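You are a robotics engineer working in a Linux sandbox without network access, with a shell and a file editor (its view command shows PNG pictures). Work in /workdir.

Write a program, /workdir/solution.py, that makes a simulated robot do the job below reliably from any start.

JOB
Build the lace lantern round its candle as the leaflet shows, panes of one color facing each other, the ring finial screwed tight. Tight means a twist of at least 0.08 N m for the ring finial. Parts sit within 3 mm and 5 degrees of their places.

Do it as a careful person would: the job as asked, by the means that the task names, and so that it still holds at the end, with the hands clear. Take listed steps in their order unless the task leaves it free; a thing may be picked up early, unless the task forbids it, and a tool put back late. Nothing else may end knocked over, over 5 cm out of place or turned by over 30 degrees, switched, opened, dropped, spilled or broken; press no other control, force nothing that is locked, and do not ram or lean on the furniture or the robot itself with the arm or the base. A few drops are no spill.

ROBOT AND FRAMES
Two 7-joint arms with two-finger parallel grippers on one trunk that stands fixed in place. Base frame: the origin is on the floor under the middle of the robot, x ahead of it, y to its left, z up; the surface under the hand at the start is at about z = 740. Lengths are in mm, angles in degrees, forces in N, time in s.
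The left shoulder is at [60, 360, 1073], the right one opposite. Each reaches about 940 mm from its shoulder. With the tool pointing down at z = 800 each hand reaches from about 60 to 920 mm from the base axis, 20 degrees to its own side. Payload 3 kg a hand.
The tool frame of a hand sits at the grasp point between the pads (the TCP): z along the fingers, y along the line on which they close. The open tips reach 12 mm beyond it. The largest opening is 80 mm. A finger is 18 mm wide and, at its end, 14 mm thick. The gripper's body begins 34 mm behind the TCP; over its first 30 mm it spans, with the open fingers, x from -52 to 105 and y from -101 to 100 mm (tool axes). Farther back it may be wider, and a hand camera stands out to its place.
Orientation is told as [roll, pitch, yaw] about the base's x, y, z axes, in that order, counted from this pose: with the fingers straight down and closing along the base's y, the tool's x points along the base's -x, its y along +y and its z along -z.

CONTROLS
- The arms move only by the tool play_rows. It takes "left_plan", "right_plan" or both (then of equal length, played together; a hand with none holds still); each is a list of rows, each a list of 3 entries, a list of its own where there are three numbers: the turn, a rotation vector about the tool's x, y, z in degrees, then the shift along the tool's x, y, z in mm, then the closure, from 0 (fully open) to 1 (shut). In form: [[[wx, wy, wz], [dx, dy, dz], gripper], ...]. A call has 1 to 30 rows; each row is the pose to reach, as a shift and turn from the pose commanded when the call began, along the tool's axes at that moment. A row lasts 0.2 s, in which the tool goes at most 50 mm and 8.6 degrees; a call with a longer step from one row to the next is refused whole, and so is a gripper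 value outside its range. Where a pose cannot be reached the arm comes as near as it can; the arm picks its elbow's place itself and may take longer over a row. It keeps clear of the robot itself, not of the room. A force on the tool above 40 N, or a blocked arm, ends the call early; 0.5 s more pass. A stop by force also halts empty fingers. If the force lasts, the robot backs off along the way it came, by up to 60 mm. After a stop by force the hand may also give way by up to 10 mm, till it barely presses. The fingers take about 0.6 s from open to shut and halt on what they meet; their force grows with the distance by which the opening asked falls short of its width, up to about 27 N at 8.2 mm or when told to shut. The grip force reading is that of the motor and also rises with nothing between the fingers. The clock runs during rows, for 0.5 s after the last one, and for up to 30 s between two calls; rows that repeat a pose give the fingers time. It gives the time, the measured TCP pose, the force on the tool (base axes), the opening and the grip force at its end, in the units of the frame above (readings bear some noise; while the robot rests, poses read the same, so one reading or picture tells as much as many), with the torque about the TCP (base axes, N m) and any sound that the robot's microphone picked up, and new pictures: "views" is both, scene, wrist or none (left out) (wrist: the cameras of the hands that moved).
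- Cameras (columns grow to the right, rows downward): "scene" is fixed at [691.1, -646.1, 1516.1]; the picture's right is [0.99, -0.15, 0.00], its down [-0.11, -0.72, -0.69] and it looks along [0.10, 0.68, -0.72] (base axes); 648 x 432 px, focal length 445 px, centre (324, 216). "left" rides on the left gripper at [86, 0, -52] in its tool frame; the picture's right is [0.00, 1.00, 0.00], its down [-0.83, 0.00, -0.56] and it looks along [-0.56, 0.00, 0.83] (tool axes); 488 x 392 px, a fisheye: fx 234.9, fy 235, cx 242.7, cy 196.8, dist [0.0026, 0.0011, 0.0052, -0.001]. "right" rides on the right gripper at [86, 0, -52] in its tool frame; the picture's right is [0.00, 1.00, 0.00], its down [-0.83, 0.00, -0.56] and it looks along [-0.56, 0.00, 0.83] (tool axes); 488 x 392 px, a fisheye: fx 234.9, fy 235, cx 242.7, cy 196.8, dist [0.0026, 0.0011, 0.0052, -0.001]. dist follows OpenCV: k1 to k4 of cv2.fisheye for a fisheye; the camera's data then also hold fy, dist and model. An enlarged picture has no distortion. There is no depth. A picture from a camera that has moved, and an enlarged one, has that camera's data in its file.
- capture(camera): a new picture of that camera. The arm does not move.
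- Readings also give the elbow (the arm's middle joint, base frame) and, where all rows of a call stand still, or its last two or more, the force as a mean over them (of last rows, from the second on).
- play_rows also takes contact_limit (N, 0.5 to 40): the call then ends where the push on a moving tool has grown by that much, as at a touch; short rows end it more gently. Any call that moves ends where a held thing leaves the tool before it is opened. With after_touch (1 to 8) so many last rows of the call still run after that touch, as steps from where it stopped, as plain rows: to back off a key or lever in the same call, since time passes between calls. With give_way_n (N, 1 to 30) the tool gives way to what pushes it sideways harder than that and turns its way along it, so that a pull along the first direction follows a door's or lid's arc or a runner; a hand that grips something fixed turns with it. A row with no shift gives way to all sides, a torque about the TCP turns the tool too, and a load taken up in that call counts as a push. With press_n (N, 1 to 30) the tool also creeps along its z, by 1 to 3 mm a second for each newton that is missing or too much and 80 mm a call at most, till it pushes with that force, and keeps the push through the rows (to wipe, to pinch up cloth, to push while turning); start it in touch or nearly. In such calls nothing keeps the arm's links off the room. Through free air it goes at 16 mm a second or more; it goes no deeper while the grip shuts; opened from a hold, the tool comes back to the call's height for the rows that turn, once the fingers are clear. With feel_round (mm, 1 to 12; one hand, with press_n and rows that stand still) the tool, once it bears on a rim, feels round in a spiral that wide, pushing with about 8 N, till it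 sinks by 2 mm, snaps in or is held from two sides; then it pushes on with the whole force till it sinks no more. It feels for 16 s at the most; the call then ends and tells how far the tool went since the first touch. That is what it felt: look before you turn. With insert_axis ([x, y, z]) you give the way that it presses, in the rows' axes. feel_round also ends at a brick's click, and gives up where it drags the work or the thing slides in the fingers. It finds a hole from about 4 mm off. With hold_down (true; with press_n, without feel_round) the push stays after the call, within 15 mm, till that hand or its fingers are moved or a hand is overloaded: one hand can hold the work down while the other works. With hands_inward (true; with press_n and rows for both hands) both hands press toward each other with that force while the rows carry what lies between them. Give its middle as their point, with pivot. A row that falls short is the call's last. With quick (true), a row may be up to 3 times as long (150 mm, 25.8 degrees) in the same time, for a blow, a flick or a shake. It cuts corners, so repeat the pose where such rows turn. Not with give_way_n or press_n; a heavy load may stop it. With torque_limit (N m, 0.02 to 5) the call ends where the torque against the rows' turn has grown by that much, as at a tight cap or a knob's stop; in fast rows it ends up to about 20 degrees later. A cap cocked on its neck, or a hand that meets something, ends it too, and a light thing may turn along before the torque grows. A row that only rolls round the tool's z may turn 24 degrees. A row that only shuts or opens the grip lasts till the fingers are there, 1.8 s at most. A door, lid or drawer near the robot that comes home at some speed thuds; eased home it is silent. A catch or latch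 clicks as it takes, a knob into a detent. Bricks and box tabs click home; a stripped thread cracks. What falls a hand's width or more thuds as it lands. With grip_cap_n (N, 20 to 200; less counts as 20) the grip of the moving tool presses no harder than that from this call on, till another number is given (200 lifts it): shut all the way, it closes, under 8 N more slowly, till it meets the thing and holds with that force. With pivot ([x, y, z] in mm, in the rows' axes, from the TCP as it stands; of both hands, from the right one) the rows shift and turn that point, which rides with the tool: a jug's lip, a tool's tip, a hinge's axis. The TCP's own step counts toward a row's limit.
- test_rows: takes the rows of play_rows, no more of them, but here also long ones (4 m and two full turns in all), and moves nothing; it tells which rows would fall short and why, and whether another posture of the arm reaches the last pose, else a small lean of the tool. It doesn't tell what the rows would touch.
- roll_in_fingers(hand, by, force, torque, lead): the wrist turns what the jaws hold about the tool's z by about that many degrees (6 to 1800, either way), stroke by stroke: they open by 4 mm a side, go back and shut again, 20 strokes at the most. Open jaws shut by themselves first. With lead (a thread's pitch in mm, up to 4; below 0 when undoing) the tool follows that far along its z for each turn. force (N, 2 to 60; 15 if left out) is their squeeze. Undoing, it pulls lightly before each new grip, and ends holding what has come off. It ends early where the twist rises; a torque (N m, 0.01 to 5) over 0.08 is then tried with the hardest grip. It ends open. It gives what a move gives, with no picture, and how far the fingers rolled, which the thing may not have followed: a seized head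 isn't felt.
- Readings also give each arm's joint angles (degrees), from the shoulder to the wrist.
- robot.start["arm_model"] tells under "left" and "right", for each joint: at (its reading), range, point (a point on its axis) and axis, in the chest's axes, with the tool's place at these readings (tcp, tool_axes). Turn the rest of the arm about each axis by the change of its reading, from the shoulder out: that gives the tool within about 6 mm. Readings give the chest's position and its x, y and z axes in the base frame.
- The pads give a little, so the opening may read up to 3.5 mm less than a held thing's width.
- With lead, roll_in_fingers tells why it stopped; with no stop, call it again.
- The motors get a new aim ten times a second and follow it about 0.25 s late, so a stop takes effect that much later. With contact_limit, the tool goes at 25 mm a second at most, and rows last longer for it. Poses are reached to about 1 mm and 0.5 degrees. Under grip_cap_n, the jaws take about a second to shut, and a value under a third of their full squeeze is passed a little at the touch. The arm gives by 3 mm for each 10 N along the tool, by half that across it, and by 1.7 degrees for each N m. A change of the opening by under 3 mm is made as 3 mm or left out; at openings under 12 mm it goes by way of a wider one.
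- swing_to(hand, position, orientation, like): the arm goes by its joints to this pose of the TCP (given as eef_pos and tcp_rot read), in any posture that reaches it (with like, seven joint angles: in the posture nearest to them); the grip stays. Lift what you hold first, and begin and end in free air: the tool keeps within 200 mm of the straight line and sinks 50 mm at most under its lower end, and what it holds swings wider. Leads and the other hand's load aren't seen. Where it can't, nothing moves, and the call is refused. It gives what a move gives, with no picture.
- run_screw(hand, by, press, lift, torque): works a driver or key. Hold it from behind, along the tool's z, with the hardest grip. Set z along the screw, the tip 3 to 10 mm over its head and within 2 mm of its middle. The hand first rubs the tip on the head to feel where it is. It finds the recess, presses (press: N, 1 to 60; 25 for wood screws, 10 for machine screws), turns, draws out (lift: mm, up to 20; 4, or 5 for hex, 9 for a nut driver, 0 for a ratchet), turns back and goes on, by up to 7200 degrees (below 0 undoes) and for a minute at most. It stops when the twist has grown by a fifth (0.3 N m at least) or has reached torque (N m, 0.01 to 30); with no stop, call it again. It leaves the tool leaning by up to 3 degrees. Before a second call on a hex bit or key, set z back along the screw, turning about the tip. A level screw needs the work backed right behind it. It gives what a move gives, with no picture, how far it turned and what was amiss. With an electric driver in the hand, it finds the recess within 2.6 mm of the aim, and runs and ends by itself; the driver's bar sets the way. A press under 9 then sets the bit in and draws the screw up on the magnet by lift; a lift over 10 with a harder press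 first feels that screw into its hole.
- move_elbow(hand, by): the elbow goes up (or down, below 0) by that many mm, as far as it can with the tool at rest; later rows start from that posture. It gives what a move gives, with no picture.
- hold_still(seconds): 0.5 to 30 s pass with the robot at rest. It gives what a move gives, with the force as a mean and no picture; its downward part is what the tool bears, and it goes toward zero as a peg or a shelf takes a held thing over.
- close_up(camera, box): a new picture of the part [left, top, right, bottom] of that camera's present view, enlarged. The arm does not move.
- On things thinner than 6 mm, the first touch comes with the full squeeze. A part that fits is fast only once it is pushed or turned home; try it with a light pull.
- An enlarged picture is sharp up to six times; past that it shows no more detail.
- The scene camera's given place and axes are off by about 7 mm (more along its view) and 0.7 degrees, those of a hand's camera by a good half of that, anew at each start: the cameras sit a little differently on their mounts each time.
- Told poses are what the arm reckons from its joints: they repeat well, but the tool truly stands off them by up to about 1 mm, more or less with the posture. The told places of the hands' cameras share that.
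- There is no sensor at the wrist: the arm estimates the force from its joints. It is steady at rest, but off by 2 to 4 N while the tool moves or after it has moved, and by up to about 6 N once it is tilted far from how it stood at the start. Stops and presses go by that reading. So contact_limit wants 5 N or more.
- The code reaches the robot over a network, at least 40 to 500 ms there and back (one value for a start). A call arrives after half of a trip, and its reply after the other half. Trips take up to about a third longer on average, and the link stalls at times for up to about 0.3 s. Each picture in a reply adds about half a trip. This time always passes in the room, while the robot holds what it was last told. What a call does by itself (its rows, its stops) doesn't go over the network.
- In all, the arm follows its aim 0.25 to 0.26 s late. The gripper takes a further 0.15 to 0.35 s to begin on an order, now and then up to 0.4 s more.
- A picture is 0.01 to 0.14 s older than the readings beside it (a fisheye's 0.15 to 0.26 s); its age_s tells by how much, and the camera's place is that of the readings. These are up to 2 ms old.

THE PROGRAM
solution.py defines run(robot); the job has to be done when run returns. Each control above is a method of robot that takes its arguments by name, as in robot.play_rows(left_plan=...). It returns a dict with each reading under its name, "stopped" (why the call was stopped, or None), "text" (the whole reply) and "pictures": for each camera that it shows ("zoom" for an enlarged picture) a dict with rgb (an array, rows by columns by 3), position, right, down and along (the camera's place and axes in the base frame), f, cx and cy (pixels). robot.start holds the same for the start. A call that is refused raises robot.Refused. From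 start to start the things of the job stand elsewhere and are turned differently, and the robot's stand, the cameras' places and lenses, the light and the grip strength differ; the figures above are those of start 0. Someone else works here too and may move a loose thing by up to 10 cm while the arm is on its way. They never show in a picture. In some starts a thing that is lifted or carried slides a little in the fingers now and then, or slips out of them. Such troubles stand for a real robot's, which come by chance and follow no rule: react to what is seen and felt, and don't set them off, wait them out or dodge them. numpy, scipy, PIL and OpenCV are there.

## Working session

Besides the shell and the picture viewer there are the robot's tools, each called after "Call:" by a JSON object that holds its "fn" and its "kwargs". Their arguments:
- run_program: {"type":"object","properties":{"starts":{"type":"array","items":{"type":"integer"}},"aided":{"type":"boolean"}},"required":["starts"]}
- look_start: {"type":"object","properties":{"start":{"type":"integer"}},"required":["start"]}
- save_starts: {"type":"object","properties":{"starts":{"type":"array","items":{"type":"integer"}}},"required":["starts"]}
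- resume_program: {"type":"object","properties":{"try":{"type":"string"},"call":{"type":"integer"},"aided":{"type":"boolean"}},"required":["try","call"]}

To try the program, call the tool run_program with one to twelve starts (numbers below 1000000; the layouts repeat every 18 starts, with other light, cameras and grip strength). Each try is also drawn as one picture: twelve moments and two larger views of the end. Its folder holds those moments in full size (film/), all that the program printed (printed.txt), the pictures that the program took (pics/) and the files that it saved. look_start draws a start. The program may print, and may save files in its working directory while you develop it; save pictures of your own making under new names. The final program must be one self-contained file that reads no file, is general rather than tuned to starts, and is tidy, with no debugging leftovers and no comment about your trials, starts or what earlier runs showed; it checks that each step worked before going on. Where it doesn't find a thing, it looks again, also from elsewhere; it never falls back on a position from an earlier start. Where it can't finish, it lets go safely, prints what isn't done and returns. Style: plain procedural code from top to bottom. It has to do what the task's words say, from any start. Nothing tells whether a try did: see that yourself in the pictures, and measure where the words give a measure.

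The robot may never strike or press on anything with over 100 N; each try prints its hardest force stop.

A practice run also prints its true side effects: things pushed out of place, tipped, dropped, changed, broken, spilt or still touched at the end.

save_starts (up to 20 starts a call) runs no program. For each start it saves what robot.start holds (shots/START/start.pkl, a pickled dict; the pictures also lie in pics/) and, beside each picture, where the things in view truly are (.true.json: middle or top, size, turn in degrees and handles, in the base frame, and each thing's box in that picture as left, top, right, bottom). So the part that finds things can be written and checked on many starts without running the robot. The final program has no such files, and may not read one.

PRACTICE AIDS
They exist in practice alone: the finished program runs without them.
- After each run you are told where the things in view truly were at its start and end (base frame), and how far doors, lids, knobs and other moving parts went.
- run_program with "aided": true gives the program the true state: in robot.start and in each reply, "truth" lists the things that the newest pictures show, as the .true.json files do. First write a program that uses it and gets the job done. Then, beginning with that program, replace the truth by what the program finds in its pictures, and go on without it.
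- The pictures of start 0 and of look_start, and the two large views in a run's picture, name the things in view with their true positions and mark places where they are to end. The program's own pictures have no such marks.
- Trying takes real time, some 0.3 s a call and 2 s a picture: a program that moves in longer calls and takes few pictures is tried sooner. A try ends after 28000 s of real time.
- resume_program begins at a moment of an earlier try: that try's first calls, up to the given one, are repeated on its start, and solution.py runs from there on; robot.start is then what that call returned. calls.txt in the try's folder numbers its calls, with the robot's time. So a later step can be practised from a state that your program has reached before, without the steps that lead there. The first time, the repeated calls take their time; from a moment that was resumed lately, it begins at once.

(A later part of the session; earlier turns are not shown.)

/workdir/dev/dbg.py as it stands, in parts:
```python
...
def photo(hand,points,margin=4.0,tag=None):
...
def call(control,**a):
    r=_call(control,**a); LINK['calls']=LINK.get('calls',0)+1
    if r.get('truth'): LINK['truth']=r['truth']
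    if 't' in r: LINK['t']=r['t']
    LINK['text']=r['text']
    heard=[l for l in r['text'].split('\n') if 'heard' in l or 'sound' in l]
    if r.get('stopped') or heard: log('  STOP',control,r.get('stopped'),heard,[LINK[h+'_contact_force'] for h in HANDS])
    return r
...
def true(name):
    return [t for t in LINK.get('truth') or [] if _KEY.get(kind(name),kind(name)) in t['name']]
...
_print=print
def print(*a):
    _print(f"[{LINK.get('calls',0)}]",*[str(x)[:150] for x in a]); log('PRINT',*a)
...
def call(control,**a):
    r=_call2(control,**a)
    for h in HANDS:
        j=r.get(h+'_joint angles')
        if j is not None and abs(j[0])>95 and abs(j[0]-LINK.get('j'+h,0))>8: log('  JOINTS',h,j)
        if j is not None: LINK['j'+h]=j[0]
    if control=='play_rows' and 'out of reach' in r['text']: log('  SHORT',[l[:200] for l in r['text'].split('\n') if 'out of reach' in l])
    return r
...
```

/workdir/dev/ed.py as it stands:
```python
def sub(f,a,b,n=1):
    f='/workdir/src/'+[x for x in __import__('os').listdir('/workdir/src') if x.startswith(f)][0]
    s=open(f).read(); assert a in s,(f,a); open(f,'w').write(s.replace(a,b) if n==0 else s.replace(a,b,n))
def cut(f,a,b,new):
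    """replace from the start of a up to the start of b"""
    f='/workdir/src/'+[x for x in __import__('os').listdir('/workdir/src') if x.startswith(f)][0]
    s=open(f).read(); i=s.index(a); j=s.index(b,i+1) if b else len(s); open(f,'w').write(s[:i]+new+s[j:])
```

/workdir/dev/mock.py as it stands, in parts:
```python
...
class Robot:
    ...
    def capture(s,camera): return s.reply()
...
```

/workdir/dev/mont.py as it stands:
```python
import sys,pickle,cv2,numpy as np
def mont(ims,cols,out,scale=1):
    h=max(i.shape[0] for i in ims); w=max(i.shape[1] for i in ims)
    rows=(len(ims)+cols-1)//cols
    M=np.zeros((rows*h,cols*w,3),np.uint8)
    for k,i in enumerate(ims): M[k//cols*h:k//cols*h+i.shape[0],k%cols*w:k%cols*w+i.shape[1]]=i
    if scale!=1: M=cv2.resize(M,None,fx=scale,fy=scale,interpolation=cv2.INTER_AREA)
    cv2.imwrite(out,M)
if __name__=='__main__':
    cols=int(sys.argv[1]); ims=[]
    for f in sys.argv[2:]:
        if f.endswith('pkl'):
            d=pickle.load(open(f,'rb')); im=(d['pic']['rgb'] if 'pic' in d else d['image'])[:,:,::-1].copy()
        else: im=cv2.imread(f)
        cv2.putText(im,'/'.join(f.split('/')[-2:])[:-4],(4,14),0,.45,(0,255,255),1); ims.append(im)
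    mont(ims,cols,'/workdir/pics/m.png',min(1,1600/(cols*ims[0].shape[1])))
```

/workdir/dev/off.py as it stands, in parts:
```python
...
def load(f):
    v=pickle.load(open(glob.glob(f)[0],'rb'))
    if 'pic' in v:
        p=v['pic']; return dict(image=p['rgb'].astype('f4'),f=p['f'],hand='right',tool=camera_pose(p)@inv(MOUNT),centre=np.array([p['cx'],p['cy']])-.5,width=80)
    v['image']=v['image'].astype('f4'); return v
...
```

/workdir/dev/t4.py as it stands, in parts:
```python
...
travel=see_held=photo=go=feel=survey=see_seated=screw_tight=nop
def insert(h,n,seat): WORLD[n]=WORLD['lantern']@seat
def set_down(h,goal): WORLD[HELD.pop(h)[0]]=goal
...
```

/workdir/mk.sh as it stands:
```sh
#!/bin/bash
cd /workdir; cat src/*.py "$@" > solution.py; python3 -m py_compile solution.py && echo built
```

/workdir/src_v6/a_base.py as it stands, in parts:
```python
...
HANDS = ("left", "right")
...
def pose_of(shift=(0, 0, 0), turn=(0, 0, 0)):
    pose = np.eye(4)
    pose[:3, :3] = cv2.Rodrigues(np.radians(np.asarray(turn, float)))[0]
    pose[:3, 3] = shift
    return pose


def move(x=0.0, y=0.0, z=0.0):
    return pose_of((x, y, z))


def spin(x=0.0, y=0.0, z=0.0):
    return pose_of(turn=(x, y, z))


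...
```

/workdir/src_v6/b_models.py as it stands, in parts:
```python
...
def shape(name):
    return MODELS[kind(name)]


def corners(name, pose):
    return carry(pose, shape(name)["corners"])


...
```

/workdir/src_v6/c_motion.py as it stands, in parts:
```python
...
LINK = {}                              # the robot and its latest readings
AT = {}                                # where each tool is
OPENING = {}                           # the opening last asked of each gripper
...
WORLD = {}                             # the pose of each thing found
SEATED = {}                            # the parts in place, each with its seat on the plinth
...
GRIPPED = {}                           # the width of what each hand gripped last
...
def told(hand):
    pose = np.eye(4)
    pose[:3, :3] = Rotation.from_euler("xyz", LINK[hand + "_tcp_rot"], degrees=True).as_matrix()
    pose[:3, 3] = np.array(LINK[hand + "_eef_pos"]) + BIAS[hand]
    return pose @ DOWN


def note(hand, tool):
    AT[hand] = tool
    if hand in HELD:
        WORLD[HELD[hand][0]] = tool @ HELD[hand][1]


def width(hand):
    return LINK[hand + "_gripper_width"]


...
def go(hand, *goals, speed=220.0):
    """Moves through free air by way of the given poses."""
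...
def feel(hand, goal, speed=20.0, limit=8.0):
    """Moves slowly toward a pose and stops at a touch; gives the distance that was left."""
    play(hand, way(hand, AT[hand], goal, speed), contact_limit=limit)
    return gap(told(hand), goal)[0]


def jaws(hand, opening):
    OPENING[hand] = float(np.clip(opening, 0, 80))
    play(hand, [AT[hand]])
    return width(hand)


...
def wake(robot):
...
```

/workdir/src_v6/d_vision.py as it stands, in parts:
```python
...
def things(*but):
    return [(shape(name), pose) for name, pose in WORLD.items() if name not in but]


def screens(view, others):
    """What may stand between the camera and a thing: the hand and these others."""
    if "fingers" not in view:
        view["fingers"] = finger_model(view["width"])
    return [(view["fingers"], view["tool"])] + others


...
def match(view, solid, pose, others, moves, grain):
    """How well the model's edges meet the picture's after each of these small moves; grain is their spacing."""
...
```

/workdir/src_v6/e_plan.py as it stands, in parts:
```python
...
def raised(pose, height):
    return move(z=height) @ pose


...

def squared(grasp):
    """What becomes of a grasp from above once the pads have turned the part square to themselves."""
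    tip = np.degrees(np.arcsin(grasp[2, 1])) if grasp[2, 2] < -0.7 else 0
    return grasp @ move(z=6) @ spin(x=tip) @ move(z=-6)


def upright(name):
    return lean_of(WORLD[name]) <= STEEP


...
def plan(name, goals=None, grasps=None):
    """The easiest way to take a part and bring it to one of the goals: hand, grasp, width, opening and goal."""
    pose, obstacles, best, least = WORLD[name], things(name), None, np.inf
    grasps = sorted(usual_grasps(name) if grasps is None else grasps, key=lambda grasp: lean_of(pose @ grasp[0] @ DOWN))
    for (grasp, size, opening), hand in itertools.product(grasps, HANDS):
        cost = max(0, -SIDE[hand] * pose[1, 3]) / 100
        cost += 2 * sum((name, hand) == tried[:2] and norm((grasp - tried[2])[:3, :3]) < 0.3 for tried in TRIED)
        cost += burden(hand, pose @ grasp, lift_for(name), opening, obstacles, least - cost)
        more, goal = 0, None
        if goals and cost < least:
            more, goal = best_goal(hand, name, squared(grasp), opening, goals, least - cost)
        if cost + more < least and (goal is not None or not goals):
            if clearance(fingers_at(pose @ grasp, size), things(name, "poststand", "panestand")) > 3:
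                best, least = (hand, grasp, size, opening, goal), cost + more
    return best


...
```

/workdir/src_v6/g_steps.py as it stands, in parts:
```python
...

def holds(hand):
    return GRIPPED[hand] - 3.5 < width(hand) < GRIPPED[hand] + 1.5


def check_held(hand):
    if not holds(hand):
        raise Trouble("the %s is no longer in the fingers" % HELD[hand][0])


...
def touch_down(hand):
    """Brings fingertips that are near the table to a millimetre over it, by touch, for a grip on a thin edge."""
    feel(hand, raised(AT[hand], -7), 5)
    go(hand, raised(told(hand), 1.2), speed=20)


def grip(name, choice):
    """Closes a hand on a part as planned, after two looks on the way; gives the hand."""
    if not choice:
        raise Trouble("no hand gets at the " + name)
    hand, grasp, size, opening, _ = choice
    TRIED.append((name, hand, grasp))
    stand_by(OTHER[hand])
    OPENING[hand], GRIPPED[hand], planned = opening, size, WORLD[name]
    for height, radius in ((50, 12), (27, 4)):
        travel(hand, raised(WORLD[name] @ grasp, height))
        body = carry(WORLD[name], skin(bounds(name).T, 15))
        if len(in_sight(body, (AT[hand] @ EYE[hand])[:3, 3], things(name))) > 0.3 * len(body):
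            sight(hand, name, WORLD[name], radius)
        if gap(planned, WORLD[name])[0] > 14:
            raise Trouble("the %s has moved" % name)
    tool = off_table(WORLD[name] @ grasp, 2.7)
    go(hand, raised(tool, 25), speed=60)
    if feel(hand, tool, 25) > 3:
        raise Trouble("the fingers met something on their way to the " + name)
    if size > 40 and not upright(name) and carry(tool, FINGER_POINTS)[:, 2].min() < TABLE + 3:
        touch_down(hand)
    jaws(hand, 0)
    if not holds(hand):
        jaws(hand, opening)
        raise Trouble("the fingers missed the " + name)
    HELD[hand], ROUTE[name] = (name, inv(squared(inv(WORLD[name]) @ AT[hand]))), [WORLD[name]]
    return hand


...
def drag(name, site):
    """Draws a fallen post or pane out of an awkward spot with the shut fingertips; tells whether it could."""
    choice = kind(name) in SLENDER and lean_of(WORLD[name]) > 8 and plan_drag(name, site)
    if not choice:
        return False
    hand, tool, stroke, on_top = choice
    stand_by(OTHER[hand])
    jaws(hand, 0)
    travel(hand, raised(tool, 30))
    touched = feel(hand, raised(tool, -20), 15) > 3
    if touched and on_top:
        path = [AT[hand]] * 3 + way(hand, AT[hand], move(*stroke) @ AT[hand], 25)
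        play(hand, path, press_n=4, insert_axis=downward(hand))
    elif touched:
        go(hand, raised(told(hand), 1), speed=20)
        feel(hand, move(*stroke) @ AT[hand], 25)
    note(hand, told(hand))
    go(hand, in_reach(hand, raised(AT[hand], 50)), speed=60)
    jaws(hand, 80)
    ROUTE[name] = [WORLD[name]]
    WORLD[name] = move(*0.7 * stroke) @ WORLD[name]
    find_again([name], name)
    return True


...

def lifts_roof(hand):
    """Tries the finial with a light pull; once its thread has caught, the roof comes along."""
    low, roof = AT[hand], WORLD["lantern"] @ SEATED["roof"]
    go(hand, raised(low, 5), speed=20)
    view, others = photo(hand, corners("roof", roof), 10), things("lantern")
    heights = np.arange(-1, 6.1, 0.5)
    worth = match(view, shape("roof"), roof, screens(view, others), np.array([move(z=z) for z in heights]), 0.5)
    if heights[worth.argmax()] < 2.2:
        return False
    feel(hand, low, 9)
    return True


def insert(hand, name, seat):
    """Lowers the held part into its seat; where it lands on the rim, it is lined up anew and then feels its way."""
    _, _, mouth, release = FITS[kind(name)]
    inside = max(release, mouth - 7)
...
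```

```bash
cd /workdir; cat > /tmp/e4.py <<'E'
exec(open('/workdir/dev/ed.py').read())
cut('g','def holds','def check_held','''def holds(hand):
    """Whether the opening fits the part gripped, which may be wider to jaws that close on a slant."""
    return GRIPPED[hand] - 3.5 < width(hand) < GRIPPED[hand] * (1 + 0.6 * abs(AT[hand][2, 1])) + 1.5


''')
cut('e','def squared','def upright','''def squared(grasp, size):
    """What becomes of a grasp from above once the pads have turned a thin wall square to themselves."""
    tip = np.degrees(np.arcsin(grasp[2, 1])) if grasp[2, 2] < -0.7 and size < 10 else 0
    return grasp @ move(z=6) @ spin(x=tip) @ move(z=-6)


''')
sub('e','squared(grasp), opening','squared(grasp, size), opening')
sub('g','squared(inv(WORLD[name]) @ AT[hand])','squared(inv(WORLD[name]) @ AT[hand], size)')
cut('g','def lifts_roof','def insert','''def lifts_roof(hand):
    """Tries the finial with a light pull; once its thread has caught, the roof comes along."""
    low, roof = told(hand), WORLD["lantern"] @ SEATED["roof"]
    for height in (3, 6.5):
        go(hand, raised(low, height), speed=20)
        note(hand, told(hand))
    view, others = photo(hand, corners("roof", roof), 10), things("lantern")
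    heights = np.arange(-2, 9.1, 0.5)
    worth = match(view, shape("roof"), roof, screens(view, others), np.array([move(z=z) for z in heights]), 0.5)
    if heights[worth.argmax()] < 3:
        return False
    feel(hand, low, 9)
    return True


''')
E
python3 /tmp/e4.py; cat > dev/x4.py <<'E'
def run(robot):
    st=dict(robot.start); _print({k:st[k] for k in ('t','left_eef_pos','left_contact_force','left_gripper_width','right_gripper_width','stopped')})
    st['pictures']={h:robot.capture(camera=h)['pictures'][h] for h in HANDS}
    class Rb: pass
    rb=Rb(); rb.start=st; wake(rb); LINK['robot']=robot
    h='left'; OPENING[h]=0
    WORLD['lantern']=pose_of((644.23,-103.94,876.51),(-.12,.32,-77.55)); SEATED['roof']=np.eye(4)
    g=globals(); _m=match; _g=go
    def m(*a):
        w=_m(*a); _print('peak',np.arange(-2,9.1,.5)[w.argmax()],w.round(2),[t['centre'] for t in true('roof')]); return w
    def gg(*a,**k):
        _g(*a,**k); _print('asked',a[1][2,3].round(1),'told',told(h)[2,3].round(1))
    g['match'],g['go']=m,gg
    _print('low',told(h)[2,3]); _print(lifts_roof(h),told(h)[2,3],LINK['left_contact_force'])
    call('capture',camera=h); _print([t['centre'] for t in true('roof')+true('finial')])
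E
./mk.sh dev/dbg.py dev/x4.py; dev/py t4.py 11 | cut -c1-200
```

```text
built
11 [ 648. -100.] -72 PARK fi:r0/59 [ 788. -218.] pl:r0/59 so:r30/39 PARK ca:l45/9 [860. 280.] ca:l10/31 fr:l0/83 ro:r0/160 fi:r12/45 OK 13.2
```

Call:
{"fn": "resume_program", "kwargs": {"try": "044_start110", "call": 356, "aided": true}}

```text
start 110: the program ran to its end; ended at 561 s after 7 calls; force stops 0; side effects: ln finial is still touched; picture: runs/046_start110/film.png
truly, at the start (base frame, mm): lantern plinth middle [791.0, -119.0, 750.0], turned -111.0 degrees; candle socket middle [879.0, -254.0, 755.0], turned -59.0 degrees; votive candle middle [810.0, 133.0, 764.0], turned -31.0 degrees; grooved post middle [775.0, 226.0, 814.0], turned -84.0 degrees; grooved post middle [723.0, 220.0, 814.0], turned -84.0 degrees; grooved post middle [672.0, 215.0, 814.0], turned -84.0 degrees; grooved post middle [620.0, 209.0, 814.0], turned -84.0 degrees; pink lace pane middle [759.0, -415.0, 799.0], turned -85.0 degrees; teal lace pane middle [707.0, -420.0, 799.0], turned -85.0 degrees; teal lace pane middle [810.0, -410.0, 799.0], turned -85.0 degrees; pink lace pane middle [862.0, -406.0, 799.0], turned -85.0 degrees; crown frame middle [639.0, 34.0, 749.0], turned -74.0 degrees; lantern roof middle [686.0, -275.0, 770.0], turned -86.0 degrees; ring finial middle [603.0, -126.0, 747.0], turned -114.0 degrees; pane stand middle [787.0, -413.0, 750.0], turned 5.0 degrees; post stand middle [697.0, 218.0, 751.0], turned 6.0 degrees
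truly, at the end (base frame, mm): lantern plinth middle [648.0, -101.0, 750.0], turned -78.0 degrees; grooved post middle [698.0, -134.0, 814.0], turned -78.0 degrees; grooved post middle [616.0, -151.0, 814.0], turned -168.0 degrees; grooved post middle [598.0, -69.0, 814.0], turned -168.0 degrees; grooved post middle [680.0, -51.0, 814.0], turned -168.0 degrees; teal lace pane middle [639.0, -60.0, 814.0], turned 12.0 degrees; teal lace pane middle [657.0, -143.0, 814.0], turned 12.0 degrees; pink lace pane middle [607.0, -109.0, 815.0], turned -78.0 degrees; crown frame middle [648.0, -102.0, 879.0], turned -78.0 degrees; lantern roof middle [648.0, -103.0, 910.0], turned 12.0 degrees; ring finial middle [648.0, -103.0, 959.0], turned 102.0 degrees; pane stand middle [787.0, -413.0, 750.0], turned 5.0 degrees; post stand middle [697.0, 218.0, 751.0], turned 6.0 degrees; lace lantern leaflet middle [1017.0, -59.0, 873.0], turned -66.0 degrees; lace frill middle [813.0, -659.0, 745.0], turned -79.0 degrees; leaf pair middle [737.0, -727.0, 745.0], turned -84.0 degrees
{'t': 556.0, 'left_eef_pos': [648.1, -101.7, 973.9], 'left_contact_force': [-0.1, 0.9, 5.2], 'left_gripper_width': 5.4, 'right_gripper_width': 36.0, 'stopped': None}
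low 973.2752486062694
asked 976.3 told 973.8
asked 979.8 told 979.3
peak 6.5 [0.05 0.06 0.06 0.06 0.06 0.06 0.06 0.07 0.08 0.1  0.12 0.15 0.19 0.22 0.26 0.31 0.36 0.4  0.38 0.34 0.27 0.23 0.2 ] [[647.0, -103.0, 916.0]]
True 973.3752486062695 [-0.6, 1.1, 1.5]
[[648.0, -103.0, 910.0], [648.0, -103.0, 959.0]]
```

```bash
cd /workdir; cat > /tmp/e5.py <<'E'
exec(open('/workdir/dev/ed.py').read())
sub('c','def jaws(','''def lift_off(hand, height):
    """Ends a touch and goes just so high over it; the first stretch takes the spring out of the arm."""
    low = told(hand)
    for rise in (3.5, height):
        go(hand, raised(low, rise), speed=20)
        note(hand, told(hand))


def jaws(''')
sub('g','''    for height in (3, 6.5):
        go(hand, raised(low, height), speed=20)
        note(hand, told(hand))
''','''    lift_off(hand, 6.5)
''')
sub('g','go(hand, raised(told(hand), 1.2), speed=20)','lift_off(hand, 1.2)')
sub('g','go(hand, raised(told(hand), 1), speed=20)','lift_off(hand, 1)')
E
python3 /tmp/e5.py; ./mk.sh; cd runs/044_start100; python3 - <<'E'
import glob,json,os
for f in sorted(glob.glob('pics/*_zoom.json'))[-52:-28]:
    d=json.load(open(f)); print(os.path.basename(f)[:3],[round(x) for x in d['position']],round(d['f']),end=' | ')
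E
```

```text
built
255 [587, -54, 1019] 547 | 257 [920, -330, 962] 505 | 259 [911, -333, 943] 556 | 266 [724, -137, 1075] 495 | 268 [726, -137, 1054] 508 | 270 [726, -137, 1052] 506 | 278 [726, -136, 1002] 548 | 280 [874, -327, 954] 494 | 282 [865, -330, 936] 551 | 288 [646, -33, 1068] 330 | 291 [645, -35, 1045] 466 | 298 [643, -34, 993] 363 | 301 [575, 131, 856] 297 | 304 [578, 132, 833] 293 | 310 [700, 76, 975] 251 | 312 [700, 76, 953] 258 | 314 [700, 76, 954] 258 | 321 [701, 75, 983] 340 | 325 [704, -259, 894] 442 | 327 [702, -260, 871] 452 | 333 [717, -102, 1017] 333 | 335 [714, -101, 998] 360 | 343 [714, -101, 1029] 488 | 345 [565, -327, 854] 922 | 
```

```bash
cd /workdir/runs/044_start100/pics; python3 /workdir/dev/mont.py 3 278_zoom.png 298_zoom.png 321_zoom.png
```

```text
(no output)
```

View /workdir/pics/m.png

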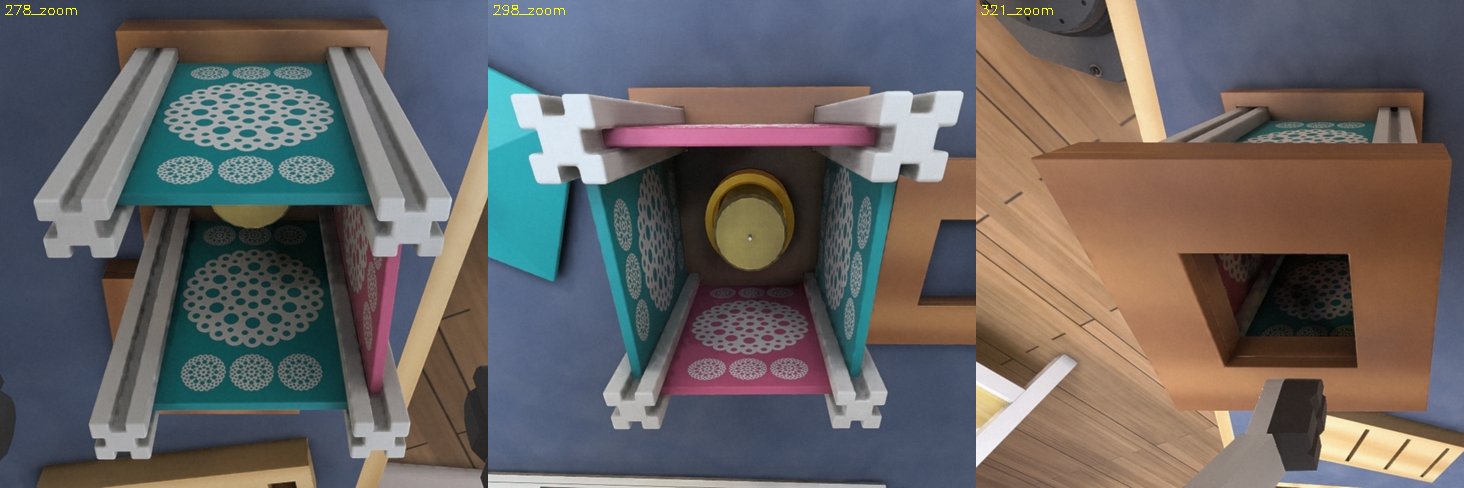

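```bash
cd /workdir; ./mk.sh dev/dbg.py; (python3 dev/mock.py 11 2>&1 | tail -2 | cut -c1-200) & (P=0.04 python3 dev/mock.py 2 7 2>&1 | grep -vE "Setback|hunted" | tail -6 | cut -c1-200); wait; ./mk.sh; awk 'length>120{print FILENAME":"FNR": "length}' src/*.py; grep -c "development hooks" solution.py
```

```text
built
[385] The lantern is built and its finial is tight.
387 calls 17 s
== layout 2
[724] The lantern is built and its finial is tight.
725 calls 13 s
== layout 7
[747] The lantern is built and its finial is tight.
748 calls 14 s
built
0
```

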